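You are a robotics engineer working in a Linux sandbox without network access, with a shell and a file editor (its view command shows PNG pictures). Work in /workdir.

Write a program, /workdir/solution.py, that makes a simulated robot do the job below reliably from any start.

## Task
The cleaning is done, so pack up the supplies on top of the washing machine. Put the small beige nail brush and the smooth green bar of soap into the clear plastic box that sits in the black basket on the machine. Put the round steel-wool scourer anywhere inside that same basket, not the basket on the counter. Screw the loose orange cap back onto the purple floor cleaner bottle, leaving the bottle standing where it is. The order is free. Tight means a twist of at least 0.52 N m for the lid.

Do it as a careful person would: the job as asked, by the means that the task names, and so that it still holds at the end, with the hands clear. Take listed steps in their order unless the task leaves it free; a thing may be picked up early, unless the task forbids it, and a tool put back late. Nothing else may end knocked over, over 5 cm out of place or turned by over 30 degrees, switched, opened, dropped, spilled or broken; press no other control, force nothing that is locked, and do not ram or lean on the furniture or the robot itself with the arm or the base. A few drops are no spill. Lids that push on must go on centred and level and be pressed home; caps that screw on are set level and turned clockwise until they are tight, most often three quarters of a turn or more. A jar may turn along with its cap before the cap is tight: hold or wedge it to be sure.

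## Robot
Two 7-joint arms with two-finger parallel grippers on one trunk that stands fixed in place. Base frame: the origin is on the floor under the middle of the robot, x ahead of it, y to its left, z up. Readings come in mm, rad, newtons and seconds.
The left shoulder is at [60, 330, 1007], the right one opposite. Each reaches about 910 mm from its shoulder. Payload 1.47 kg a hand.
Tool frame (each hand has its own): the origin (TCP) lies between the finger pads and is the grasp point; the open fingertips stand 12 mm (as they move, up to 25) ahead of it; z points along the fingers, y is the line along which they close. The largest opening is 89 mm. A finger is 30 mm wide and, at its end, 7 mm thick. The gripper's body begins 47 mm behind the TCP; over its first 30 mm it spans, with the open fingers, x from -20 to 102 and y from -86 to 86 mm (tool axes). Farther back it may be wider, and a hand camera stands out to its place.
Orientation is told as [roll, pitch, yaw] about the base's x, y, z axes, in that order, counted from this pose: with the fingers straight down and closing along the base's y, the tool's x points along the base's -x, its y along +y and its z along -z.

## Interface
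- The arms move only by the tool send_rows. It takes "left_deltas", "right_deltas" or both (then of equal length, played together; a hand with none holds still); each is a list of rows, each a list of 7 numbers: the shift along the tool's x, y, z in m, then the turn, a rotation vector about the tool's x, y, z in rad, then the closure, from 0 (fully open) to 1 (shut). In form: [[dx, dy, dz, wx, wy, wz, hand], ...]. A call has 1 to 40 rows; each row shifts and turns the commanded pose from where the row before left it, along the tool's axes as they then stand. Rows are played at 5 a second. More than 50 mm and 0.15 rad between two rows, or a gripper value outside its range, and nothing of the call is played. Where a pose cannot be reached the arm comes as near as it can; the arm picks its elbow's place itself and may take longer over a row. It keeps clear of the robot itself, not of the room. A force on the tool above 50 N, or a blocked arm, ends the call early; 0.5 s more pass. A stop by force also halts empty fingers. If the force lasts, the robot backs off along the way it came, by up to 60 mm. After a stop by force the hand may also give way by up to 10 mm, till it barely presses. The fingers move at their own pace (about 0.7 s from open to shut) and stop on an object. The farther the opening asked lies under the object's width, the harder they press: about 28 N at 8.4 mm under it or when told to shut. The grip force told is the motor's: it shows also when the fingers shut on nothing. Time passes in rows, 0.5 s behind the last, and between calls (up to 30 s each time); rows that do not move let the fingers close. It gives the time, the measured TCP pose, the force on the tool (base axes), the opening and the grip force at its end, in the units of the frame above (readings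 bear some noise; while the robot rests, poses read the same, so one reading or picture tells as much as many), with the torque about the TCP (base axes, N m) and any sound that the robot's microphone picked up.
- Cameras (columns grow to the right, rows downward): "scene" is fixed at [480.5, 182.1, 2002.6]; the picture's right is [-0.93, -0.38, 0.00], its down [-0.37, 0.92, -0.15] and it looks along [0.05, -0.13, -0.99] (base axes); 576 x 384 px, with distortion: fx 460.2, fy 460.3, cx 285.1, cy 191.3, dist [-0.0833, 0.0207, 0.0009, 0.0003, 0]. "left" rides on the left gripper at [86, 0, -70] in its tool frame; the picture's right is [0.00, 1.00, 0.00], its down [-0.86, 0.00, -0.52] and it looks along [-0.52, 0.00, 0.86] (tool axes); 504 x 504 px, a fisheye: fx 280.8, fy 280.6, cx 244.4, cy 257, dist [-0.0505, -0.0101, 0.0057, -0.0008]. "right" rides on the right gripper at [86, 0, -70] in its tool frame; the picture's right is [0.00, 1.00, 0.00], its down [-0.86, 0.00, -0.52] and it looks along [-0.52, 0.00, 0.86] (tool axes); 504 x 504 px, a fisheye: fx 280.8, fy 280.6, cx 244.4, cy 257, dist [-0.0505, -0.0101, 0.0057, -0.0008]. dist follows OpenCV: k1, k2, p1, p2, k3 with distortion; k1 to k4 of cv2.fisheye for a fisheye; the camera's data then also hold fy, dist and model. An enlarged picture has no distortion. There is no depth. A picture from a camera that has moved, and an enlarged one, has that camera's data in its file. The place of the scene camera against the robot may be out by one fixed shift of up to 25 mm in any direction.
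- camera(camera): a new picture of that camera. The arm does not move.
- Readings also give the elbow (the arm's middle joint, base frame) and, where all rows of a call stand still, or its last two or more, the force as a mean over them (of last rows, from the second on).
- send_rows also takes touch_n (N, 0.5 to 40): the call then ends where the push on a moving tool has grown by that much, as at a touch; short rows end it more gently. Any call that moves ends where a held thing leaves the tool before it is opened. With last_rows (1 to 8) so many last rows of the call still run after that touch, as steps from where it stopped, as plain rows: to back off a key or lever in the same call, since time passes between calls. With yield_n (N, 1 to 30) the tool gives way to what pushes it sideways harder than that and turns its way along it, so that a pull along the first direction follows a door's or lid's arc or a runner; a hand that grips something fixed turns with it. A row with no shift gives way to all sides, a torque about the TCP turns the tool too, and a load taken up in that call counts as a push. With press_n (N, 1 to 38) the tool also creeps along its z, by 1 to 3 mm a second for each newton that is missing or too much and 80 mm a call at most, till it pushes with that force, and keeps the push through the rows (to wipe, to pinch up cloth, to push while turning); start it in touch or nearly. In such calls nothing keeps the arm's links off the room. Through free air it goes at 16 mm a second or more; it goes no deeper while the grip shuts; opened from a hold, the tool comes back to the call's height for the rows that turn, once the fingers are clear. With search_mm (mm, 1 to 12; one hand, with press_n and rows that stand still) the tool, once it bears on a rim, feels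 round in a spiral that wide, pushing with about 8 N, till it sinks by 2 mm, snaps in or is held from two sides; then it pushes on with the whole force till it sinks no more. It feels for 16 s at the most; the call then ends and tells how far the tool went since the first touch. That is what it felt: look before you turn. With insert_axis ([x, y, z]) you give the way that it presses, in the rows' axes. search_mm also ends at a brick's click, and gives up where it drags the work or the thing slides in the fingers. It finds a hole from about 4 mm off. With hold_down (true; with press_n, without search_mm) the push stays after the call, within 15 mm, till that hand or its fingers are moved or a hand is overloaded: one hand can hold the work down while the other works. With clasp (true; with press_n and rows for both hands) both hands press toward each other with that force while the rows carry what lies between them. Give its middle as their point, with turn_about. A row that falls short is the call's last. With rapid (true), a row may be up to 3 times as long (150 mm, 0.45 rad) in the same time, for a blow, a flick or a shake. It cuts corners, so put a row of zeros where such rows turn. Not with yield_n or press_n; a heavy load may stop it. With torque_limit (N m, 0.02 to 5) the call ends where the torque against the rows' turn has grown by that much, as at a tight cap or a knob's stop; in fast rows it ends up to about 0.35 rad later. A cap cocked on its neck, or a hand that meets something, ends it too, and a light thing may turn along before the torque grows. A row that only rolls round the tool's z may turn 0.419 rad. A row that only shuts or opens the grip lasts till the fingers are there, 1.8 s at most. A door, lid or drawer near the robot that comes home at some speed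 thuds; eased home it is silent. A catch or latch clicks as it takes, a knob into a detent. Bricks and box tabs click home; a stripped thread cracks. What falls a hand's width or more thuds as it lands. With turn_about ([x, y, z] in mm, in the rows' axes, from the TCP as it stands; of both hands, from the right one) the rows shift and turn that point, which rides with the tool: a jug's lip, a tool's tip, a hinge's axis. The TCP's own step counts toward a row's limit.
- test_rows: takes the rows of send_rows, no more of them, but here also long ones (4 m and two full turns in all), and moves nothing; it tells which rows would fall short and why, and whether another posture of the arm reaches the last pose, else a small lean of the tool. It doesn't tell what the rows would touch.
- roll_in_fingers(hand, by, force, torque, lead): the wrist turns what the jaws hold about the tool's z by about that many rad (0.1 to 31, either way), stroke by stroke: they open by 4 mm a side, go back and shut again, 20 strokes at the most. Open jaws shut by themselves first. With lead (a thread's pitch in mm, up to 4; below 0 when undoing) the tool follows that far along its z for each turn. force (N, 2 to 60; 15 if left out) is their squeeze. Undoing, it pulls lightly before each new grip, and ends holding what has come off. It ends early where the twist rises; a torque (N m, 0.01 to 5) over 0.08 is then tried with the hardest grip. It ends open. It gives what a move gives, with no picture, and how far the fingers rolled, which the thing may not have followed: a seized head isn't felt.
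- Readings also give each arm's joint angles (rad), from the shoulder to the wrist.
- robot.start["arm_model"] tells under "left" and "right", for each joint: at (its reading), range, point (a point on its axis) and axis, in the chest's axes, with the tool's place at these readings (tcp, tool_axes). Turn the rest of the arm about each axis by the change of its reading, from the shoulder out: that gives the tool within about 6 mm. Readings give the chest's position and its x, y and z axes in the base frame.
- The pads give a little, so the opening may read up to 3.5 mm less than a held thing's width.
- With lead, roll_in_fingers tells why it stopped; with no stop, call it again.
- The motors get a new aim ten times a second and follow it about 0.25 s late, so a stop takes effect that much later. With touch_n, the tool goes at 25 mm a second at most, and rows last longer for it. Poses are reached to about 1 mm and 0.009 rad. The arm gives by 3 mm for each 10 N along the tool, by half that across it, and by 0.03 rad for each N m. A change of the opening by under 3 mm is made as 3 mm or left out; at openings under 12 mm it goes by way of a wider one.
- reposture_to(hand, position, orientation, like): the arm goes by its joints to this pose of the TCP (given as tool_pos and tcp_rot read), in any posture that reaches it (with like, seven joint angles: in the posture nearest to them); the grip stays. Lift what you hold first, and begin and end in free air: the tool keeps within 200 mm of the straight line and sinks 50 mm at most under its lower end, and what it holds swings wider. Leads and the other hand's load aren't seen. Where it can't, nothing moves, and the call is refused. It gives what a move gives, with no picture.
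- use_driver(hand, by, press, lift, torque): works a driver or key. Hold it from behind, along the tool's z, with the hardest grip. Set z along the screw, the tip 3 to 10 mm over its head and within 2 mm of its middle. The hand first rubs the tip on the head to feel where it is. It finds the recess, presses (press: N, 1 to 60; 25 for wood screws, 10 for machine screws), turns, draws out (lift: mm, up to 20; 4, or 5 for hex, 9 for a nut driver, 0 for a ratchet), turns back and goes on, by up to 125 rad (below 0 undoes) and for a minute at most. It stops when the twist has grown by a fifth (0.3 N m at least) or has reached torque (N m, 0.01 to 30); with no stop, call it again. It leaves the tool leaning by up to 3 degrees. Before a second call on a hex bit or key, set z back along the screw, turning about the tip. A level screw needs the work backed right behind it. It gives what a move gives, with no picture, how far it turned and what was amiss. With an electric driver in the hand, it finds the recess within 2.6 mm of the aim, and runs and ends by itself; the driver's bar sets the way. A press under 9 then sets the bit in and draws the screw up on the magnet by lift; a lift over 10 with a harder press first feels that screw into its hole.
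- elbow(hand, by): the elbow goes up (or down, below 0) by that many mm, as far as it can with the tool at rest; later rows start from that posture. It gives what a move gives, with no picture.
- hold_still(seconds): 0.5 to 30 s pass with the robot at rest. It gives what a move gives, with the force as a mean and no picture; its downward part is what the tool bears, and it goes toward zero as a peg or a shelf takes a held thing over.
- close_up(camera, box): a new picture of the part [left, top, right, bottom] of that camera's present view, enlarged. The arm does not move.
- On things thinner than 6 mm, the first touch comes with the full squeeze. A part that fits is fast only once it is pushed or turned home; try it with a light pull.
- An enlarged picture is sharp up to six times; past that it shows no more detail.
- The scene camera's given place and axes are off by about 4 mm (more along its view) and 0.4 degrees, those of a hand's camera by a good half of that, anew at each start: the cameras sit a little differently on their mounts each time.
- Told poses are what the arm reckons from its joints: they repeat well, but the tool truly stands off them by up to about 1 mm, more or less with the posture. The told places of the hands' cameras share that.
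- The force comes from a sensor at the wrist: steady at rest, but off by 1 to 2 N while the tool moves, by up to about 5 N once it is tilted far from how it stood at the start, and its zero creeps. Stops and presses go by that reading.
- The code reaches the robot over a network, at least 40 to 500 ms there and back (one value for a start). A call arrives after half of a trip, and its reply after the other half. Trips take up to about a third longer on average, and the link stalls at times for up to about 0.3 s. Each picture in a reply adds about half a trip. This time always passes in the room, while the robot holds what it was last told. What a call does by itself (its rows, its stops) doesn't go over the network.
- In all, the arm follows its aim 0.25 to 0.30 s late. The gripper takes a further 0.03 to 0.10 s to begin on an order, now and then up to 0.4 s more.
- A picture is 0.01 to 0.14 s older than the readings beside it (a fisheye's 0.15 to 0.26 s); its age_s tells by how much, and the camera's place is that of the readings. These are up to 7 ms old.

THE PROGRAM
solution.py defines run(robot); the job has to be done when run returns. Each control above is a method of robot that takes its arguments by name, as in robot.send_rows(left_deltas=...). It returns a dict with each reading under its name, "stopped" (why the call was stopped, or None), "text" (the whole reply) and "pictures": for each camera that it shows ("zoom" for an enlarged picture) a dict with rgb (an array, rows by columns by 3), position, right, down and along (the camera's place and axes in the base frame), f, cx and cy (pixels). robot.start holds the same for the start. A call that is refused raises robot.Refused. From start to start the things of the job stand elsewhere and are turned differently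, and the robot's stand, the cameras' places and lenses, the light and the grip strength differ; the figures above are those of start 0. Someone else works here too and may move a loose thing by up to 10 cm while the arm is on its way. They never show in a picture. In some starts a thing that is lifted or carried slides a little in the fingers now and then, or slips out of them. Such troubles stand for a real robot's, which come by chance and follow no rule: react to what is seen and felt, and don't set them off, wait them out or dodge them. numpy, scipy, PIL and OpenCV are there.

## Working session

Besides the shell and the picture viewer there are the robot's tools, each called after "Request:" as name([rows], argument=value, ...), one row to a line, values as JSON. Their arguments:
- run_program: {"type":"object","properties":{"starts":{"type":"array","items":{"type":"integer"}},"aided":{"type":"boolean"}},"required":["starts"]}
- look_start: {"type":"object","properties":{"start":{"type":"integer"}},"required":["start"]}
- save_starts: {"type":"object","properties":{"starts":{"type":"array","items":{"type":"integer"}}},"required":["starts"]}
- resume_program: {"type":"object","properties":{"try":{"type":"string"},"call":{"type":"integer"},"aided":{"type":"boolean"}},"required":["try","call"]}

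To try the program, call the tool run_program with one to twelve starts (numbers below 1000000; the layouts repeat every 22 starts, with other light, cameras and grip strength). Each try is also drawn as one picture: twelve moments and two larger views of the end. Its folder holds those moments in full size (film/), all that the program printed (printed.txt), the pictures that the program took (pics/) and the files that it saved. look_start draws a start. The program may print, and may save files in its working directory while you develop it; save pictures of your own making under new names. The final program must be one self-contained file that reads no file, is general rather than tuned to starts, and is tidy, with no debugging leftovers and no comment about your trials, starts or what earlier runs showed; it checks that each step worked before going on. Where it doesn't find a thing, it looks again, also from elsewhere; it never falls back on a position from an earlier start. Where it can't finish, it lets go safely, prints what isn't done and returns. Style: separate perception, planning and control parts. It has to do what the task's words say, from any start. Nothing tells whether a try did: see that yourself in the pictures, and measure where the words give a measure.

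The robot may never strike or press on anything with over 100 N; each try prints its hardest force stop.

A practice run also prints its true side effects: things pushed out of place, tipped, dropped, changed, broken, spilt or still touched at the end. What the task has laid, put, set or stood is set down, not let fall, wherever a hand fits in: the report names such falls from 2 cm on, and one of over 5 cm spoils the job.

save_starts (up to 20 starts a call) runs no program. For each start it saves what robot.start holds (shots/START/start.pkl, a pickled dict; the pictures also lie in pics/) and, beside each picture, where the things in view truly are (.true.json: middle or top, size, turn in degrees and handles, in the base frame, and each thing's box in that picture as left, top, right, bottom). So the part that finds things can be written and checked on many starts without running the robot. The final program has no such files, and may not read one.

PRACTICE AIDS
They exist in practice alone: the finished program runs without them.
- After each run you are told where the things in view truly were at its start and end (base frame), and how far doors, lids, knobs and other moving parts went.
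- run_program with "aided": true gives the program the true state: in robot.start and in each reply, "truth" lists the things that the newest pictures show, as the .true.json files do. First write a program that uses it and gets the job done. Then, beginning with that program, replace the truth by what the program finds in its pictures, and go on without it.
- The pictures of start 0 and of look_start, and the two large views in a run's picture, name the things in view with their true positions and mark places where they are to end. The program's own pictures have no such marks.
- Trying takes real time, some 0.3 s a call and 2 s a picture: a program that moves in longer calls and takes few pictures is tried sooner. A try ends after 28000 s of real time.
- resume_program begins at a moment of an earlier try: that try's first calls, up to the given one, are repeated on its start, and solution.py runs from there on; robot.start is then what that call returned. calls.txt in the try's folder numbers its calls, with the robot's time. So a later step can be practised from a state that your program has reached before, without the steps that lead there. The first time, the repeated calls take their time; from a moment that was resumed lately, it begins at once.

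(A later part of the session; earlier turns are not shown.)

```bash
cd /workdir && cat src/e2_world.py src/e3_carry.py
```

```text
# ======================================================================================
# Planning: obstacles and free moves
# ======================================================================================

ARM_MARGIN = 14.0       # always kept round the arm's links
HAND_MARGIN = 30.0      # kept round the hand and its load on moves through free air


@dataclass
class World:
    """What is known of the scene."""
    machine: Place
    box: Place = None
    basket: Place = None     # its v axis points to the side where the cloth hangs
    bottle: Place = None
    things: dict = field(default_factory=dict)

    def in_basket(self, points):
        return outline_distance(*self.basket.local(points), *BASKET_RIM_HALF, BASKET_CORNER) < 0

    def in_box(self, points):
        return outline_distance(*self.box.local(points), *BOX_FLOOR_HALF, BOX_CORNER) < 0

    def support_z(self, points):
        """The height of what a thing would lie on here."""
        return BOX_FLOOR_Z if self.basket and self.in_basket(points) else TOP_Z

    def taken(self, name, place):
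        """Whether another thing is known to lie at a place on the machine."""
        others = [other for key, other in self.things.items() if key != name and abs(other.z - place.z) < 7]
        return not (self.basket and self.in_basket(place.xy)) and any(apart(other, place) < 33 for other in others)

    def things_under(self, z):
        """The things that something set down at this height would lie on top of."""
        return [name for name, place in self.things.items() if place.z + SHAPES[name].height < z + 6]

    def move_box(self, box):
        """Take a new place for the box; the basket goes with it, and so does what lies in it if it has clearly moved."""
        def along(place):
            x, y, _ = moved_with((place.point(0, 0, 0), np.eye(3)), self.box, box)[0]
            return replace(place, x=x, y=y, yaw=place.yaw + twist(self.box, box))

        if apart(self.box, box) > 12:
            self.things.update({name: along(place) for name, place in self.things.items() if self.in_basket(place.xy)})
        self.basket, self.box = along(self.basket), box

    def room_gap(self, points):
        """Distance from the walls, the counter beside the machine and the robot's camera mast."""
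        u, v = self.machine.local(points)
        walls = np.minimum(MACHINE_HALF[0] + BACK_GAP - u, MACHINE_HALF[1] + SIDE_GAP - v)
        counter = np.maximum(np.maximum(v + MACHINE_HALF[1] + COUNTER_GAP, -MACHINE_HALF[0] - u), points[..., 2] - COUNTER_Z)
        return np.minimum(np.minimum(walls, counter), np.hypot(points[..., 0] + 150, points[..., 1]) - 60)

    def top_gap(self, points):
        """Distance from the machine; while the tall things on it are not found, it counts as that much higher."""
        height = TOP_Z if self.bottle and self.basket else NECK_Z
        return np.maximum(outline_distance(*self.machine.local(points), *MACHINE_HALF, 30.0), points[..., 2] - height)

    def basket_gap(self, points):
        u, v = self.basket.local(points)
        z = points[..., 2]
        wall = tub_wall_gap(u, v, z, BASKET_FLOOR_Z, BASKET_RIM_Z, BASKET_FLOOR_HALF, BASKET_RIM_HALF, BASKET_CORNER) - 4
        wall -= CLOTH_BULGE * ((v > 0) & (np.abs(u) < CLOTH_HALF_LENGTH))
        handle_middle = (BASKET_HANDLE_REACH + BASKET_RIM_HALF[0]) / 2
        handles = np.maximum(outline_distance(np.abs(u) - handle_middle, v, BASKET_HANDLE_REACH - handle_middle, 62, 10),
                             np.abs(z - BASKET_RIM_Z + 8) - 10)
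        return np.minimum(wall, handles)

    def box_gap(self, points):
        u, v = self.box.local(points)
        floor_half = np.add(BOX_FLOOR_HALF, 2)
        return tub_wall_gap(u, v, points[..., 2], BOX_FLOOR_Z, BOX_RIM_Z, floor_half, BOX_RIM_HALF, BOX_CORNER) - 2

    def bottle_gap(self, points):
        u, v = self.bottle.local(points)
        height = points[..., 2] - TOP_Z
        half_u, half_v = (np.interp(height, BOTTLE_PROFILE[:, 0], BOTTLE_PROFILE[:, k]) for k in (1, 2))
        return above_or_beside(outline_distance(u, v, half_u, half_v, 0.9 * half_v), points[..., 2] - NECK_Z - 6)

    def thing_gap(self, name, points):
        place, shape = self.things[name], SHAPES[name]
        beside = outline_distance(*place.local(points), shape.length / 2, shape.width / 2, shape.corner)
        return above_or_beside(beside, points[..., 2] - place.z - shape.height)

    def gap(self, points, ignore=()):
        """Distance of points from the nearest obstacle that is not named in ignore."""
        gap = self.room_gap(points)
        if "top" not in ignore:
            gap = np.minimum(gap, self.top_gap(points))
        low = points[..., 2] < NECK_Z + 120
        near, gaps = points[low], [gap[low]]
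        for name, measure in (("basket", self.basket_gap), ("box", self.box_gap), ("bottle", self.bottle_gap)):
            if getattr(self, name) is not None and name not in ignore:
                gaps.append(measure(near))
        gaps += [self.thing_gap(name, near) for name in self.things if name not in ignore]
        gap[low] = np.min(gaps, 0)
        return gap


def above_or_beside(beside, above):
    return np.hypot(np.maximum(beside, 0), np.maximum(above, 0)) + np.minimum(np.maximum(beside, above), 0)


def tub_wall_gap(u, v, z, floor_z, rim_z, floor_half, rim_half, corner):
    """Distance from the middle of the flaring wall of an open tub."""
    half_u, half_v = (np.interp(z, (floor_z, rim_z), (floor_half[k], rim_half[k])) for k in (0, 1))
    return np.hypot(outline_distance(u, v, half_u, half_v, corner), np.maximum(z - rim_z, 0))


def carried(balls, position, axes):
    """Base-frame centres of tool-frame balls at the given tool poses."""
    return position[..., None, :] + balls[:, :3] @ np.swapaxes(axes, -1, -2)


def ball_gap(centres, radii, other_centres, other_radii):
    """Least distance between two sets of balls."""
    squared = ((centres ** 2).sum(-1)[..., :, None] + (other_centres ** 2).sum(-1)[..., None, :]
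               - 2 * centres @ np.swapaxes(other_centres, -1, -2))
    return (np.sqrt(np.maximum(squared, 0)) - radii[:, None] - other_radii).min((-1, -2))


def coarse(balls):
    """Fewer and larger balls for checks of the robot against itself."""
    small = balls[balls[:, 3] < 8][::7] + (0, 0, 0, 9)
    return np.vstack([small, balls[balls[:, 3] >= 8]])


class Space:
    """The free space of one arm, with the other arm standing still where its balls are given."""

    def __init__(self, world, arm, other_balls=None):
        self.world, self.arm, self.other = world, arm, other_balls

    def hand_gap(self, position, axes, balls, ignore=()):
        """Clearance of what rides on the tool (balls in the tool frame) from the scene."""
        return (self.world.gap(carried(balls, position, axes), ignore) - balls[:, 3]).min(-1)

    def arm_gap(self, q, balls):
        """Clearance of the links from the scene, and of links and hand from the robot itself, less ARM_MARGIN."""
        link, radii = self.arm.ball_link, ARM_BALLS[:, 4]
        links, balls = self.arm.balls(q), coarse(balls)
        hand = carried(balls, *self.arm.tool(q))
        moving, inner, outer = link > 1, link < 3, link > 5
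        gap = (self.world.gap(links[..., moving, :]) - radii[moving]).min(-1)
        gap = np.minimum(gap, ball_gap(hand, balls[:, 3], links[..., link < 6, :], radii[link < 6]) + 8)
        gap = np.minimum(gap, ball_gap(links[..., outer, :], radii[outer], links[..., inner, :], radii[inner]))
        own, own_radii = np.concatenate([links[..., moving, :], hand], -2), np.r_[radii[moving], balls[:, 3]]
        if self.other is not None:
            gap = np.minimum(gap, ball_gap(own, own_radii, self.other[:, :3], self.other[:, 3]))
        return gap - ARM_MARGIN


class Router:
    """Finds straight joint moves through free air from one posture to another."""

    def __init__(self, space, start, goal, balls, over_machine):
        self.space, self.balls, self.over_machine = space, balls, over_machine
        self.ends = np.array([start, goal])
        self.end_slack = self.slack(self.ends)

    def slack(self, q):
        """Room to spare for the hand, for the links, and before a load would hang beyond the machine's edge."""
        position, axes = self.space.arm.tool(q)
        inside = -outline_distance(*self.space.world.machine.local(position), *MACHINE_HALF, 30.0)
        return np.stack([self.space.hand_gap(position, axes, self.balls) - HAND_MARGIN, self.space.arm_gap(q, self.balls) - 6,
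                         inside - 30 if self.over_machine else np.zeros(len(q))], -1)

    def clear(self, q):
        """Which postures are free; next to an end that is itself tight, less room will do."""
        least = self.end_slack[:, None] + 25 * joint_distance(self.ends[:, None], q)[..., None]
        return np.all(self.slack(q) >= np.minimum(least.min(0), 0) - 3, -1)

    def line(self, a, b):
        return np.linspace(a, b, int(np.ceil(np.abs(b - a) @ (700, 700, 450, 500, 280, 280, 110) / 22)) + 2)

    def free(self, a, b):
        q = self.line(a, b)
        return bool(self.clear(q[::6]).all() and self.clear(q).all())

    def route(self):
        """The postures to go through after the start, or None."""
        start, goal = self.ends
        if self.free(start, goal):
            return self.legs([start, goal])
        ways = [self.shortened(way) for way in itertools.islice(self.ways(), 12)]
        return self.legs(min(ways, key=lambda way: joint_distance(way[:-1], way[1:]).sum())) if ways else None

    def ways(self, attempts=300):
        """Grow a tree of free moves from each end, and yield a way whenever the trees meet."""
        start, goal = self.ends
        random = np.random.default_rng(0)
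        trees = [[[start]], [[goal]]]       # each node is the way to it from its tree's root
        for attempt in range(attempts):
            tree, other = trees[attempt % 2], trees[1 - attempt % 2]
            target = start + random.uniform(-0.1, 1.1, 7) * (goal - start) + random.normal(size=7) * (0.3, 0.3, 0.2, 0.4, 0.3, 0.3, 0.4)
            target = np.clip(target, *self.space.arm.limits.T)
            way = min(tree, key=lambda way: joint_distance(way[-1], target))
            q = self.line(way[-1], target)[:50]
            steps = np.argmin(np.r_[self.clear(q), False]) * 3 // 4
            if steps >= 2:
                way = way + [q[steps]]
                tree.append(way)
                link = min(other, key=lambda link: joint_distance(link[-1], way[-1]))
                if self.free(way[-1], link[-1]):
                    yield link + way[::-1] if attempt % 2 else way + link[::-1]

    def shortened(self, way):
        """The same way without the postures that can be left out."""
        kept = [0]
        while kept[-1] < len(way) - 1:
            at = kept[-1]
            kept.append(next(k for k in range(len(way) - 1, at, -1) if k == at + 1 or self.free(way[at], way[k])))
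        return np.array(way)[kept]

    def legs(self, way):
        """The way's postures after the first, with more put in where the tool would bow or dip more than the arm allows."""
        postures = []
        for a, b in zip(way[:-1], way[1:]):
            tool = self.space.arm.tool(np.linspace(a, b, 12))[0]
            bow = np.linalg.norm(tool - np.linspace(tool[0], tool[-1], 12), axis=1).max()
            dip = tool[[0, -1], 2].min() - tool[:, 2].min()
            postures += self.legs([a, (a + b) / 2, b]) if bow > 130 or dip > 30 else [b]
        return postures


def joint_distance(a, b):
    return np.linalg.norm((b - a) * (1.5, 1.5, 1.0, 1.2, 0.8, 0.8, 0.3), axis=-1)


# ======================================================================================
# Planning: taking things and setting them down
# ======================================================================================

PITCHES = np.radians((0, 10, -10, 20, -20, 30, 40))
TIPPING_PITCHES = np.radians((0, 25, 55, -30))
ROLLS = np.radians((0, 7, -7, 14, -14, 21, -21))
TILTS = np.radians((8, -8, 16, -16))     # where a thing cannot be set down level, one of its ends may touch first
WRIST_BEHIND_TCP, WRIST_REACH = 247.0, 728.0
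ENTRY_GAP = 16.0        # room round the hand where a free move ends
WAYS_OUT = ((0, 0), (25, 0.1), (50, 0.2), (20, 0.3), (80, 0.1))     # how far a rising hand draws back and leans


@dataclass(eq=False)
class Reach:
    """A way in to a tool pose: the posture to start from in free air, and the straight legs from there."""
    entry: np.ndarray
    stops: list
    final: np.ndarray
    cost: float = 0.0
    opening: float = OPEN_WIDTH     # of the empty hand on those legs


@dataclass
class Grip:
    """How a thing sits in the fingers: the middle of its underside and its axes, in the tool frame."""
    name: str
    foot: np.ndarray
    axes: np.ndarray
    roll: float = 0.0       # how a thing that has tumbled is turned about the first of these axes

    @classmethod
    def planned(cls, name, pitch):
        """Across the thing's width, with the fingertips a little past its middle and over its underside."""
        shape, tool = SHAPES[name], tool_axes(0.0, pitch)
        tip = np.array([-8 * np.sin(pitch), 0, shape.tip_height + 12 * abs(np.sin(pitch))])
        return cls(name, tip_reach(shape.width) * Z - tool.T @ tip, tool.T)

    def closed_on(self, place, axes):
        """The grip once the fingers of a tool with these axes have squared up the thing that lay at a place."""
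        return replace(self, roll=quarter_turns(place.roll) * np.sign(axes[:, 1] @ turn(Z, place.yaw)[:, 1]))

    @property
    def middle(self):
        return self.foot + self.axes[:, 2] * SHAPES[self.name].height / 2

    def thing_pose(self, position, axes):
        """Where the thing's underside and its axes are when the tool is at this pose."""
        return position + axes @ self.foot, axes @ self.axes

    def tool_poses(self, foot, axes):
        """Where the tool is when the thing's underside is at foot and its axes are as given."""
        tool = axes @ self.axes.T
        return foot - tool @ self.foot, tool

    def load(self):
        """Balls that cover the thing's sides, in the tool frame."""
        shape, radius = SHAPES[self.name], 3.0
        rim, _ = outline(shape.length / 2 - radius, shape.width / 2 - radius, shape.corner - radius, 11.0)
        centres = np.vstack([np.column_stack([rim, np.full(len(rim), z)]) for z in (radius, shape.height - radius)])
        return np.column_stack([self.foot + centres @ self.axes.T, np.full(len(centres), radius)])

    def balls(self, extra_opening=0.0):
        """Balls that cover the gripper with its load."""
        return np.vstack([hand_balls(min(SHAPES[self.name].width + extra_opening, OPEN_WIDTH)), self.load()])


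def crowding(gap):
    """The cost of passing an obstacle this closely."""
    return 6 / (np.maximum(gap, -2) + 3)


def lowest(balls, position, axes):
    """The height down to which balls on the tool reach at the given poses."""
    return (position[:, 2:] + axes[:, 2] @ balls[:, :3].T - balls[:, 3]).min(1)


def reaches_from_above(space, position, axes, cost, balls, in_basket, least_gap, ignore, now, tries=24):
    """Ways down to the cheapest of the given tool poses, the last leg of them straight down."""
    arm, ignore = space.arm, ("top", *ignore)
    rise, heights = (66.0, (172.0,)) if in_basket else (50.0, (105.0, 180.0))
    keep = np.linalg.norm(position + rise * Z - WRIST_BEHIND_TCP * axes[..., 2] - arm.shoulder, axis=1) < WRIST_REACH
    # bulky parts are kept farther from obstacles than the fingers and their load
    padded = balls + np.outer(balls[:, 3] > 7, (0, 0, 0, 4))
    keep &= lowest(padded, position, axes) > TOP_Z - 2
    position, axes, cost = position[keep], axes[keep], cost[keep]
    gap = space.hand_gap(position, axes, padded, ignore)
    order = np.argsort(cost + crowding(gap))
    order = order[gap[order] > least_gap]
    reaches = []
    for first in range(0, min(len(order), 12 * tries), tries):
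        chosen = order[first:first + tries]
        index, q = arm.postures(position[chosen], axes[chosen])
        index = chosen[index]
        for (retreat, lean), height in itertools.product(WAYS_OUT, heights):
            if not len(index):
                break
            homeward = unit((arm.shoulder - position[index]) * (1, 1, 0))
            stops = [(position[index] + rise * Z, axes[index]),
                     (position[index] + height * Z + retreat * homeward,
                      Rotation.from_rotvec(lean * np.cross(Z, homeward)).as_matrix() @ axes[index])]
            path, good = arm.trace(q, stops)
            hand, links = np.full((2, len(q)), -np.inf)
            gaps = space.hand_gap(*arm.tool(path[good]), padded, ignore)
            hand[good] = np.minimum(gaps.min(1), gaps[:, -1] - ENTRY_GAP)
            good &= hand > least_gap
            links[good] = space.arm_gap(path[good][:, [0, *range(path.shape[1] - 1, 0, -2)]], balls).min(1)
            good &= links > 0
            total = cost[index] + crowding(hand) + crowding(links + 8) + lean + 0.3 * np.abs(q[:, 2])
            total += 0.06 / (path[..., 3].min(1) - LEAST_ELBOW_BEND + 0.1)
            if now is not None:
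                total += 0.5 * joint_distance(now, path[:, -1])
            reaches += [Reach(path[k, -1], [(stops[0][0][k], axes[index[k]]), (position[index[k]], axes[index[k]])], q[k], total[k])
                        for k in np.flatnonzero(good)]
            index, q = index[~good], q[~good]
        if len(reaches) >= 3:
            break
    return sorted(reaches, key=lambda reach: reach.cost)


def poses_over(grip, spots, tilts=(0.0,)):
    """Tool poses and their costs with the gripped thing on the spots (x, y, z, yaw, cost, pitch): either way round, and rolled a little."""
    shape, turns = SHAPES[grip.name], np.array(list(itertools.product((0, np.pi), ROLLS, tilts)))
    (flip, roll, tilt), spots = np.tile(turns, (len(spots), 1)).T, np.repeat(spots, len(turns), 0)
    heading, pitch = turn(Z, spots[:, 3]), spots[:, 5]
    foot = spots[:, :3] + np.outer(0.4 * (shape.width * np.abs(np.sin(roll)) + shape.length * np.abs(np.sin(tilt))), Z)
    foot += shape.height / 2 * (Z - (heading @ turn(Y, pitch))[..., 2])
    position, axes = grip.tool_poses(foot, heading @ turn(X, roll) @ turn(Y, pitch + tilt) @ turn(Z, flip))
    return position, axes, spots[:, 4] + 9 * (roll ** 2 + tilt ** 2) + 1.2 * np.abs(roll)


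def plan_picks(space, grip, now=None):
    """Ways to take a thing with this grip, best first."""
    world, place, shape = space.world, space.world.things[grip.name], SHAPES[grip.name]
    yaws = np.arange(12) * np.pi / 12 if shape.round and not place.pitch else [place.yaw]
    position, axes, cost = poses_over(grip, np.array([(place.x, place.y, place.z, yaw, 0, place.pitch) for yaw in yaws]))
    for opening in np.minimum(shape.width + np.array([28, 16, 8]), OPEN_WIDTH):
        balls = hand_balls(opening)
        clear = lowest(balls, position, axes) > max(place.z - shape.sag(place.pitch), world.support_z(place.xy)) + 2
        reaches = reaches_from_above(space, position[clear], axes[clear], 2 * cost[clear], balls,
                                     world.in_basket(place.xy), 1.0, [grip.name, *world.things_under(place.z)], now)
        if reaches:
            return [replace(reach, opening=opening) for reach in reaches]
    return []


def plan_placings(space, grip, spots, now=None, tilts=(0.0,)):
    """Ways to set the held thing down on one of the spots, best first."""
    if not len(spots):
        return []
    reaches = reaches_from_above(space, *poses_over(grip, spots, tilts), grip.balls(RELEASE_PLAY),
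                                 space.world.in_basket(spots[0, :2]), -1.0, [grip.name, *space.world.things_under(spots[0, 2])], now)
    return [replace(reach, opening=SHAPES[grip.name].width + RELEASE_PLAY) for reach in reaches]


def can_follow(space, reach, now, stops, balls, ignore):
    """Whether corrected stops are near enough to those of a reach, and the arm gets through them freely from where it is."""
    (planned, planned_axes), (position, axes) = reach.stops[-1], stops[-1]
    if np.linalg.norm(position - planned) > 20 or np.linalg.norm(rotation_between(planned_axes, axes)) > 0.25:
        return False
    (path,), (good,) = space.arm.trace(now[None], stops)
    return good and space.hand_gap(*space.arm.tool(path), balls, ("top", *ignore)).min() > -2 and space.arm_gap(path, balls).min() > -6


def plan_grip(space, name, spots, pitches=PITCHES):
    """The grip with which one arm best takes a thing and sets it down on one of the spots, or None."""
    options = []
    for pitch in pitches:
        grip = Grip.planned(name, pitch)
        picks = plan_picks(space, grip)
        placings = picks and plan_placings(space, grip, spots)
        if placings:
            options.append((picks[0].cost + placings[0].cost + 0.6 * abs(pitch), grip))
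    return min(options, key=lambda option: option[0])[1] if options else None


def footprint_gaps(world, name, spots, ignore=()):
    """Clearance of a thing, were it lying on each of the spots."""
    load = Grip(name, np.zeros(3), np.eye(3)).load()
    return (world.gap(carried(load, spots[:, :3], turn(Z, spots[:, 3])), ("top", name, *ignore)) - load[:, 3]).min(-1)


def spot_grid(frame, us, vs, yaws, z):
    """Spots (x, y, z, yaw, cost, pitch) on a grid in a place's frame, and their coordinates in that frame."""
    u, v, yaw = np.array(list(itertools.product(us, vs, yaws))).T
    return np.column_stack([frame.point(u, v, z), frame.yaw + yaw, np.zeros((len(u), 2))]), u, v, yaw


def best_spots(spots, gap, least_gap, count):
    order = np.argsort(spots[:, 4] + crowding(gap))
    return spots[order[gap[order] > least_gap][:count]]


def box_spots(world, name, leave_room):
    """Spots on the box's floor; the first thing to go in keeps to one end."""
    spots, u, _, yaw = spot_grid(world.box, np.arange(-52, 53, 4), (-4, 0, 4), np.radians(np.arange(0, 180, 15)), BOX_FLOOR_Z)
    gap = footprint_gaps(world, name, spots)
    if leave_room:
        shape = SHAPES[name]
        extent = shape.corner + np.abs([np.cos(yaw), np.sin(yaw)]).T @ (shape.length / 2 - shape.corner, shape.width / 2 - shape.corner)
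        spots[:, 4] = 0.06 * np.maximum(14 + extent - np.abs(u), 0)
        gap[np.abs(u) < extent] = -np.inf
    return best_spots(spots, gap, 0.5, 90)


def packing_spots(world, name):
    """Where a thing is to go. The room beside the box is too narrow for the scourer, so it is laid on what the box holds."""
    packed = [other for other in ("soap", "brush") if other != name and other in world.things and world.in_box(world.things[other].xy)]
    if name != "scourer" or not packed:
        return box_spots(world, name, name != "scourer" and not packed)
    spots, *_ = spot_grid(world.box, np.arange(-30, 31, 5), (0,), np.radians(np.arange(0, 180, 15)), BOX_FLOOR_Z + 32)
    spots[:, 4] = 0.03 * np.abs(np.linalg.norm(spots[:, :2] - world.things[packed[0]].xy, axis=1) - 15)
    return spots


def relay_spots(world, name, shoulders):
    """Free spots on the machine's lid, those that are nearest to both shoulders first."""
    spots, *_ = spot_grid(world.machine, np.arange(-85, 120, 25), np.arange(-190, 200, 25), np.radians(np.arange(0, 180, 30)), TOP_Z)
    spots[:, 4] = np.max([np.linalg.norm(spots[:, :2] - shoulder[:2], axis=1) for shoulder in shoulders], 0) / 120
    gap = footprint_gaps(world, name, spots)
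    u, v = world.machine.local(spots[:, :2])
    on_handle = outline_distance(u - LID_HANDLE[0], v - LID_HANDLE[1], *LID_HANDLE[2:4], 5.0) < SHAPES[name].length / 2 + 8
    gap[on_handle | world.in_basket(spots[:, :2])] = -np.inf
    return best_spots(spots, gap / 12, 2.5, 60)


def tipped(spots, name, pitch):
    """The same spots for a thing that is to lie pitched on them, toward either end."""
    return np.vstack([spots + (0, 0, SHAPES[name].sag(pitch), 0, 0, way) for way in {pitch, -pitch}])


def airy_reaches(space, position, axes):
    """Postures for those of the given tool poses that leave an open hand plenty of room, in their order."""
    _, q = space.arm.postures(position, axes, (0.0,))
    balls = hand_balls(OPEN_WIDTH)
    if len(q):
        q = q[(space.hand_gap(*space.arm.tool(q), balls) > 55) & (space.arm_gap(q, balls) > 4)]
    return [Reach(posture, [], posture) for posture in q]


def plan_rests(space):
    """Ways to hold the hand high up beside its shoulder, out of the other arm's way and the scene camera's."""
    bearings = -space.arm.side * np.radians((60, 45, 30, 15, 0, -10, -20, -30))
    position = Place(*space.arm.shoulder[:2]).point(270 * np.cos(bearings), 270 * np.sin(bearings), 1290.0)
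    return airy_reaches(space, position, tool_axes(bearings + np.pi))


def plan_lookouts(space, point, now):
    """Ways to aim the hand's camera at a point from high above, the nearest first."""
    axes = tool_axes(np.arange(8) * np.pi / 4)
    reaches = airy_reaches(space, point - axes @ (CAMERA_IN_TOOL + 480 * CAMERA_SIGHT), axes)
    return sorted(reaches, key=lambda reach: joint_distance(now, reach.entry))


def plan_inspections(space, point, now):
    """Ways to look down at a point from three sides, best first. The hand keeps its axes, so that its camera's errors stay the same."""
    height, yaw = np.array(list(itertools.product((260, 340, 420), np.arange(12) * np.pi / 6))).T
    axes, balls = tool_axes(yaw, 0.35), hand_balls(OPEN_WIDTH)
    eyes = np.array([point + np.outer(height, Z) + turn(Z, yaw) @ side for side in ((0, -85, 0), (110, 0, 0), (0, 85, 0))])
    hidden = (space.world.gap(np.linspace(point, eyes, 16)[3:], ["top"]).min(0) < 15).sum(0)
    positions = eyes - axes @ CAMERA_IN_TOOL
    index, q = space.arm.postures(positions[0], axes)
    if not len(q):
        return []
    path, good = space.arm.trace(q, [(position[index], axes[index]) for position in positions[1:]], step=40.0)
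    good &= (space.hand_gap(*space.arm.tool(path), balls).min(1) > HAND_MARGIN) & (space.arm_gap(path, balls).min(1) > 0)
    cost = 2 * hidden[index] + height[index] / 100 + 0.5 * joint_distance(now, q) + np.abs(q[:, 2])
    reaches = [Reach(q[k], [(position[index[k]], axes[index[k]]) for position in positions], path[k, -1], cost[k]) for k in np.flatnonzero(good)]
    return sorted(reaches, key=lambda reach: reach.cost)
```

```bash
cd /workdir && cat src/f1_control.py src/f2_skills.py
```

```text
# ======================================================================================
# Control: the robot's calls
# ======================================================================================

class Body:
    """The robot's controls, with its latest readings. A call that is stopped when no stop was looked for is a trouble."""

    def __init__(self, robot):
        self.robot = robot
        self.readings = dict(robot.start)
        self.arms = {hand: Arm(robot.start, hand) for hand in HANDS}
        self.closure = dict.fromkeys(HANDS, 0.0)

    def call(self, control, may_stop=False, **arguments):
        try:
            reply = getattr(self.robot, control)(**arguments)
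        except self.robot.Refused as refusal:
            raise Refusal(f"{control} was refused: {refusal}") from None
        self.readings.update(reply)
        if reply["stopped"] and not may_stop:
            raise Trouble(reply["stopped"])
        return reply

    def pose(self, hand):
        axes = Rotation.from_euler("xyz", self.readings[f"{hand}_tcp_rot"]).as_matrix() @ FINGERS_DOWN
        return np.array(self.readings[f"{hand}_tool_pos"], float), axes

    def joints(self, hand):
        return np.array(self.readings[f"{hand}_joint angles"], float)

    def width(self, hand):
        return float(self.readings[f"{hand}_gripper_width"])

    def squeezes(self, hand):
        return self.readings[f"{hand}_finger_force"] > 3

    def torque(self, hand):
        """The twist in N m with which something holds back a clockwise turn of the tool, seen from above."""
        return float(self.readings[f"{hand}_ft_torque"][2])

    def balls(self, hand):
        """Balls (centre, radius) that cover one arm and its gripper as they stand."""
        return self.arms[hand].cover(self.joints(hand), hand_balls(self.width(hand)))

    def send(self, hand, rows, **options):
        """Play rows; tells whether they were cut short."""
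        for first in range(0, len(rows), 40):
            batch = [[float(value) for value in row] for row in rows[first:first + 40]]
            if self.call("send_rows", **{f"{hand}_deltas": batch}, **options)["stopped"]:
                return True
        return False

    def glide(self, hand, stops, step=12.0, turn_step=0.08, **options):
        """Move the tool in straight lines through the given poses."""
        position, axes = self.pose(hand)
        rows = []
        for end, end_axes in stops:
            spin = axes.T @ rotation_between(axes, end_axes)
            count = int(np.ceil(max(np.linalg.norm(end - position) / step, np.linalg.norm(spin) / turn_step, 1)))
            for _ in range(count):
                rows.append([*(axes.T @ (end - position) / count / 1000), *(spin / count), self.closure[hand]])
                axes = axes @ Rotation.from_rotvec(spin / count).as_matrix()
            position = end
        return self.send(hand, rows, **options)

    def feel(self, hand, position, axes, step=3.0):
        """Move gently toward a pose till the tool touches something; gives how far short of the pose it is then."""
        touched = self.glide(hand, [(position, axes)], step, may_stop=True, touch_n=3)
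        return float(np.linalg.norm(self.pose(hand)[0] - position)) if touched else 0.0

    def press_down(self, hand, **options):
        down = self.pose(hand)[1].T @ -Z
        self.send(hand, [[0, 0, 0, 0, 0, 0, self.closure[hand]]] * 5, may_stop=True, press_n=8, insert_axis=down.tolist(), **options)

    def set_opening(self, hand, *widths, rise=0.0):
        """Go through the given openings, rising by so much on the way."""
        step = self.pose(hand)[1].T @ Z * rise / len(widths) / 1000
        closures = np.clip(1 - np.array(widths) / OPEN_WIDTH, 0, 1)
        self.closure[hand] = closures[-1]
        self.send(hand, [[*step, 0, 0, 0, closure] for closure in closures] + [[0, 0, 0, 0, 0, 0, closures[-1]]])

    def repose(self, hand, q, in_halves=True):
        """Go to a posture by the joints, if need be in two halves; tells whether the robot would."""
        position, axes = self.arms[hand].tool(q)
        try:
            self.call("reposture_to", hand=hand, position=position.tolist(), orientation=roll_pitch_yaw(axes), like=q.tolist())
        except Refusal:
            return in_halves and all(self.repose(hand, goal, False) for goal in ((self.joints(hand) + q) / 2, q))
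        return True

    def roll(self, hand, angle, step, lead=0.0):
        """Roll the downward tool clockwise in steps, sinking by lead for each turn."""
        count = max(int(np.ceil(abs(angle) / step)), 1)
        share = angle / count
        self.send(hand, [[0, 0, lead * share / (2000 * np.pi), 0, 0, share, self.closure[hand]]] * count)


# ======================================================================================
# Control: the hands' skills
# ======================================================================================

LOOKS = 4               # how often a way in is planned anew because a look shows a change
SQUEEZE = 12.0          # how far under a thing's width the opening is asked
BOTTLE_THICKNESS = 60.0
THREAD_PITCH, MOST_STROKES = 3.0, 8
# Twists in N m: over the first the cap binds, the second is aimed at, and the third will do where the fingers slip.
BINDING_TWIST, FULL_TWIST, LEAST_TWIST = 0.25, 0.75, 0.58
GRIP_STIFFNESS = 2.4    # N m for each rad by which the twist grows once the cap binds
MOST_WINDING = 0.8      # how far one grip turns on a cap that binds
LEAST_RUN = 1.5         # a cap that binds sooner than this sits cocked


class Hands:
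    """What the arms can do. It knows what each hand holds, and the way out for a hand that has gone in among the things."""

    def __init__(self, body, eyes):
        self.body, self.eyes, self.world = body, eyes, eyes.world
        self.grips, self.exits = {}, {}
        self.resting = set()
        self.laid = set()       # the things that lie where a hand has set them down
        self.cap_run = None     # how far the cap has been turned on the neck; None while it is not there

    def space(self, hand):
        return Space(self.world, self.body.arms[hand], self.body.balls(OTHER[hand]))

    def travel(self, hand, reaches):
        """Go through free air to the entry of the first reach that there is a way to, and give that reach."""
        body, grip, space = self.body, self.grips.get(hand), self.space(hand)
        if reaches and not grip and reaches[0].opening < body.width(hand) - 3:
            body.set_opening(hand, reaches[0].opening)
        balls = grip.balls() if grip else hand_balls(body.width(hand))
        entries = np.reshape([reach.entry for reach in reaches], (-1, 7))
        free = np.flatnonzero((space.arm_gap(entries, balls) > -4) & (space.hand_gap(*space.arm.tool(entries), balls) > 3)) if reaches else []
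        for reach in (reaches[k] for k in (*free[:4], *free[4::len(free) // 8 + 1])):
            route = Router(space, body.joints(hand), reach.entry, balls, over_machine=bool(grip)).route()
            if route:
                self.resting.discard(hand)
                if all(body.repose(hand, q) for q in route):
                    return reach
        raise NoWay(f"the {hand} arm finds no way")

    def rest(self, hand):
        if hand not in self.resting:
            self.travel(hand, plan_rests(self.space(hand)))
            self.resting.add(hand)

    def enter(self, hand, reach, aim, ignore):
        """Follow a reach up to its last leg; before each leg aim() looks and corrects its stops. Gives the last stop, or None."""
        entry = self.body.pose(hand)
        self.exits[hand] = (reach.opening, [entry])
        for leg in range(len(reach.stops)):
            stops = aim()
            balls = self.grips[hand].balls(RELEASE_PLAY) if hand in self.grips else hand_balls(reach.opening)
            if not can_follow(self.space(hand), reach, self.body.joints(hand), stops, balls, ignore):
                self.withdraw(hand)
                return None
            if hand not in self.grips and abs(self.body.width(hand) - reach.opening) > 3:
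                self.body.set_opening(hand, reach.opening)
            self.exits[hand] = (reach.opening, stops[-2::-1] + [entry])
            self.body.glide(hand, stops[:-1])
        return stops[-1]

    def withdraw(self, hand):
        """Come out the way the hand went in; a hand that is not to carry anything lets go first."""
        if hand in self.exits:
            opening, way = self.exits[hand]
            if hand not in self.grips:
                self.body.set_opening(hand, *np.linspace(self.body.width(hand), opening, 4)[1:])
            height = self.body.pose(hand)[0][2]
            self.body.glide(hand, [stop for stop in way[:-1] if stop[0][2] > height] + way[-1:])
            del self.exits[hand]

    def recover(self):
        """After a trouble: note what has been lost, and get the hands out from among the things, the last one in first."""
        self.body.call("hold_still", may_stop=True, seconds=1.0)
        self.grips = {hand: grip for hand, grip in self.grips.items() if self.body.squeezes(hand)}
        for hand in list(self.exits)[::-1]:
            self.withdraw(hand)

    def require_load(self, hand):
        if not self.body.squeezes(hand):
            raise Trouble(f"the {self.grips[hand].name} has slipped out of the fingers")

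    def inspect(self, hand, name, reaches):
        """Take a close look at a thing from several sides."""
        camera, place, views = self.eyes.cameras[hand], self.world.things[name], []
        for stop in self.travel(hand, reaches).stops:
            self.body.glide(hand, [stop], step=20.0)
            camera.look()
            views.append(camera.close_up(place.point(0, 0, place.z + 15), SHAPES[name].length / 2 + 45))
        self.eyes.note_lie(name, views)

    def pick(self, hand, grip):
        name, body, world = grip.name, self.body, self.world

        def aim():
            if name in self.eyes.missing([name] + ["bottle"] * (apart(planned, world.bottle) < 250), [hand]):
                del world.things[name]
                raise Trouble(f"the {name} is no longer there")
            return [moved_with(stop, planned, world.things[name]) for stop in reach.stops]

        for _ in range(LOOKS):
            planned = world.things[name]
            reach = self.travel(hand, plan_picks(self.space(hand), grip, body.joints(hand)))
            if goal := self.enter(hand, reach, aim, [name, *world.things_under(planned.z)]):
                break
        else:
            raise Trouble(f"there is no room to take the {name}")
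        short = body.feel(hand, *goal, step=5.0)
        if short > 11:
            raise Trouble(f"the fingers met something on their way down to the {name}")
        if short:
            body.glide(hand, [(goal[0] + (short + 2) * Z, goal[1])])
        width = SHAPES[name].width
        if name == "scourer":
            # it bulges in the grip: rising meanwhile keeps it from pressing on a button beneath
            body.set_opening(hand, width + 2)
            body.set_opening(hand, 68, 60, 52, 44, rise=6.0)
        else:
            body.set_opening(hand, width - SQUEEZE)
        if not body.squeezes(hand) or body.width(hand) > width + 6:
            raise Trouble(f"the fingers did not get hold of the {name}")
        self.grips[hand] = grip.closed_on(world.things.pop(name), goal[1])
        self.laid.discard(name)
        self.withdraw(hand)
        self.require_load(hand)

    def place(self, hand, find_spots):
        """Set the held thing down on one of the spots that find_spots(world, name) gives."""
        name, body, world, camera = self.grips[hand].name, self.body, self.world, self.eyes.cameras[hand]

        def aim():
            self.require_load(hand)
            camera.look()
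            self.grips[hand] = self.eyes.check_grip(hand, self.grips[hand])
            if world.in_basket(spots[0, :2]) and not self.eyes.find(camera, "box") and body.pose(hand)[0][2] > BASKET_RIM_Z:
                raise Trouble("the box is no longer there")
            return [self.grips[hand].tool_poses(*moved_with(grip.thing_pose(*stop), box, world.box)) for stop in reach.stops]

        for _ in range(LOOKS):
            grip, box, spots = self.grips[hand], world.box, find_spots(world, name)
            task = self.space(hand), grip, spots, body.joints(hand)
            reach = self.travel(hand, plan_placings(*task) or plan_placings(*task, TILTS))
            if goal := self.enter(hand, reach, aim, world.things_under(spots[0, 2])):
                break
        else:
            raise Trouble(f"there is no room to set the {name} down")
        short = body.feel(hand, goal[0] - 36 * Z, goal[1]) - 36
        self.require_load(hand)
        if short > 14:
            raise Trouble(f"the {name} met something on its way down")
        world.things[name] = replace(place_of(*self.grips.pop(hand).thing_pose(*body.pose(hand)), spots[0, 2]), roll=grip.roll)
        self.laid.add(name)
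        self.withdraw(hand)

    def let_go(self, hand):
        """Where there is no way to a free spot: lower the held thing till it touches, and leave it there."""
        position, axes = self.body.pose(hand)
        self.exits[hand] = (SHAPES[self.grips[hand].name].width + RELEASE_PLAY, [(position, axes)])
        if not self.body.feel(hand, np.r_[position[:2], TOP_Z], axes):
            raise Trouble("there is nothing here to set a thing down on")
        del self.grips[hand]
        self.withdraw(hand)

    def hold_bottle(self, hand):
        """Bring a hand over the bottle's neck, and let the other one take hold of the bottle."""
        holder, body, world = OTHER[hand], self.body, self.world

        def aim():
            self.eyes.check_bottle()
            return [moved_with(stop, planned, world.bottle) for stop in hold.stops]

        barred = []
        for _ in range(LOOKS + 1):
            self.rest(holder)
            planned = world.bottle
            pairs = plan_capping(world, self.grips.get(hand, Grip.planned("cap", 0.0)), body.arms[hand], body.arms[holder])
            hovers = dict.fromkeys(screwing for _, screwing, _ in pairs)
            hover = self.travel(hand, [hover for hover in hovers if all(joint_distance(hover.entry, q) > 0.3 for q in barred)])
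            if self.eyes.missing(["bottle"], [hand, "scene", holder]):
                raise Trouble("the bottle is no longer there")
            if apart(planned, world.bottle) > 10 or abs(twist(planned, world.bottle)) > 0.2:
                continue
            try:
                hold = self.travel(holder, [hold for _, screwing, hold in pairs if screwing is hover])
            except NoWay:
                barred.append(hover.entry)
                continue
            if goal := self.enter(holder, hold, aim, []):
                break
        else:
            raise Trouble("there is no room to hold the bottle")
        if body.feel(holder, *goal, step=5.0) > 15:
            raise Trouble("the fingers met something on their way to the bottle")
        body.set_opening(holder, BOTTLE_THICKNESS + 8)
        body.set_opening(holder, 0.0)
        if not body.squeezes(holder) or abs(body.width(holder) - BOTTLE_THICKNESS) > 8:
            raise Trouble("the fingers did not get hold of the bottle")
        self.exits[hand] = (hover.opening, [body.pose(hand)])

    def seat_cap(self, hand):
        """Set the held cap level on the neck, let it go there, and bring the fingers upright round it."""
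        body, grip, (opening, (hover,)) = self.body, self.grips[hand], self.exits[hand]
        yaw = place_of(*grip.thing_pose(*hover), NECK_Z).yaw

        def seated():
            self.require_load(hand)
            return grip.thing_pose(*body.pose(hand))[0][2] < NECK_Z - CAP_SINK + 5

        for _ in range(2):
            self.require_load(hand)
            position, axes = grip.tool_poses(np.r_[self.eyes.aim_cap(hand, grip), NECK_Z + 8], turn(Z, yaw))
            body.glide(hand, [(position + 20 * Z, axes), (position, axes)])
            self.exits[hand] = (opening, [(position + 20 * Z, axes), hover])
            self.cap_run = 0.0
            body.feel(hand, position - (CAP_SINK + 16) * Z, axes)
            for search in ({}, {"search_mm": 5}):
                if not seated():
                    body.press_down(hand, **search)
            if seated():
                break
            body.glide(hand, self.exits[hand][1])
        else:
            raise Trouble("the cap does not go onto the neck")
        x, y, _ = self.grips.pop(hand).thing_pose(*body.pose(hand))[0]
        body.set_opening(hand, opening)
        body.glide(hand, [(np.array([x, y, SCREWING_Z]), tool_axes(yaw))], step=4.0)

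    def surround_cap(self, hand):
        """Bring the open fingers down round a cap that already sits on the neck."""
        body, cap = self.body, self.eyes.cap_on_neck(hand)
        if cap is None:
            self.cap_run = None
            raise Trouble("the cap is no longer on the bottle")
        axes = body.pose(hand)[1]
        body.set_opening(hand, SCREWING_OPENING)
        body.glide(hand, [(cap.point(0, 0, SCREWING_Z + 40), axes)])
        if body.feel(hand, cap.point(0, 0, SCREWING_Z), axes) > 3:
            raise Trouble("the fingers met something on their way round the cap")

    def wind(self, hand, aim):
        """Grip the cap and turn it for one stroke, in steps that cannot overshoot the twist aimed at; gives the angle and the twist."""
        body, turned, bound, twist, stiffness = self.body, 0.0, 0.0, 0.0, GRIP_STIFFNESS
        idle, bottle_width = body.torque(hand), body.width(OTHER[hand])
        body.set_opening(hand, 0.0)
        if abs(body.width(hand) - SHAPES["cap"].width) > 3.5:
            if body.squeezes(hand):
                self.grips[hand] = Grip.planned("cap", 0.0)
            raise Trouble("the cap does not sit level on the neck")
        while twist < aim and turned < STROKE - 0.02 and bound < MOST_WINDING:
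            angle = min((FULL_TWIST + 0.1 - max(twist, 0.0)) / stiffness, 0.12 + 2 * turned, STROKE - turned)
            body.roll(hand, angle, 0.08, THREAD_PITCH * (twist < BINDING_TWIST))
            before, twist = twist, body.torque(hand) - idle
            stiffness = max(stiffness, (twist - before) / angle)
            turned += angle
            bound += angle * (twist > BINDING_TWIST)
            self.cap_run += angle
            if body.width(OTHER[hand]) > max(bottle_width, BOTTLE_THICKNESS) + 2.5:
                raise Trouble("the bottle turns in the fingers that hold it")
        return turned, twist

    def tighten_cap(self, hand):
        """Turn the cap, grip after grip, till it is tight, and give the twist; one that sits cocked is taken off again."""
        body, (position, axes), near_misses = self.body, self.body.pose(hand), 0
        self.exits[hand] = (SCREWING_OPENING, [(position + (CAP_HOVER + CAP_SINK) * Z, axes)])
        body.roll(hand, -STROKE / 2, 0.14)
        for _ in range(MOST_STROKES):
            turned, twist = self.wind(hand, FULL_TWIST if self.cap_run > LEAST_RUN else 1.5 * BINDING_TWIST)
            if twist > 1.5 * BINDING_TWIST and self.cap_run <= LEAST_RUN:
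                body.roll(hand, -turned, 0.08, THREAD_PITCH)
                self.grips[hand] = Grip.planned("cap", 0.0)
                raise Trouble("the cap sits cocked on the neck")
            body.set_opening(hand, SCREWING_OPENING)
            near_misses += twist > LEAST_TWIST
            if twist >= FULL_TWIST or near_misses > 1:
                body.roll(hand, STROKE / 2 - turned, 0.14)
                return twist
            body.roll(hand, -turned, 0.14)
        raise Trouble("the cap does not get tight")
```

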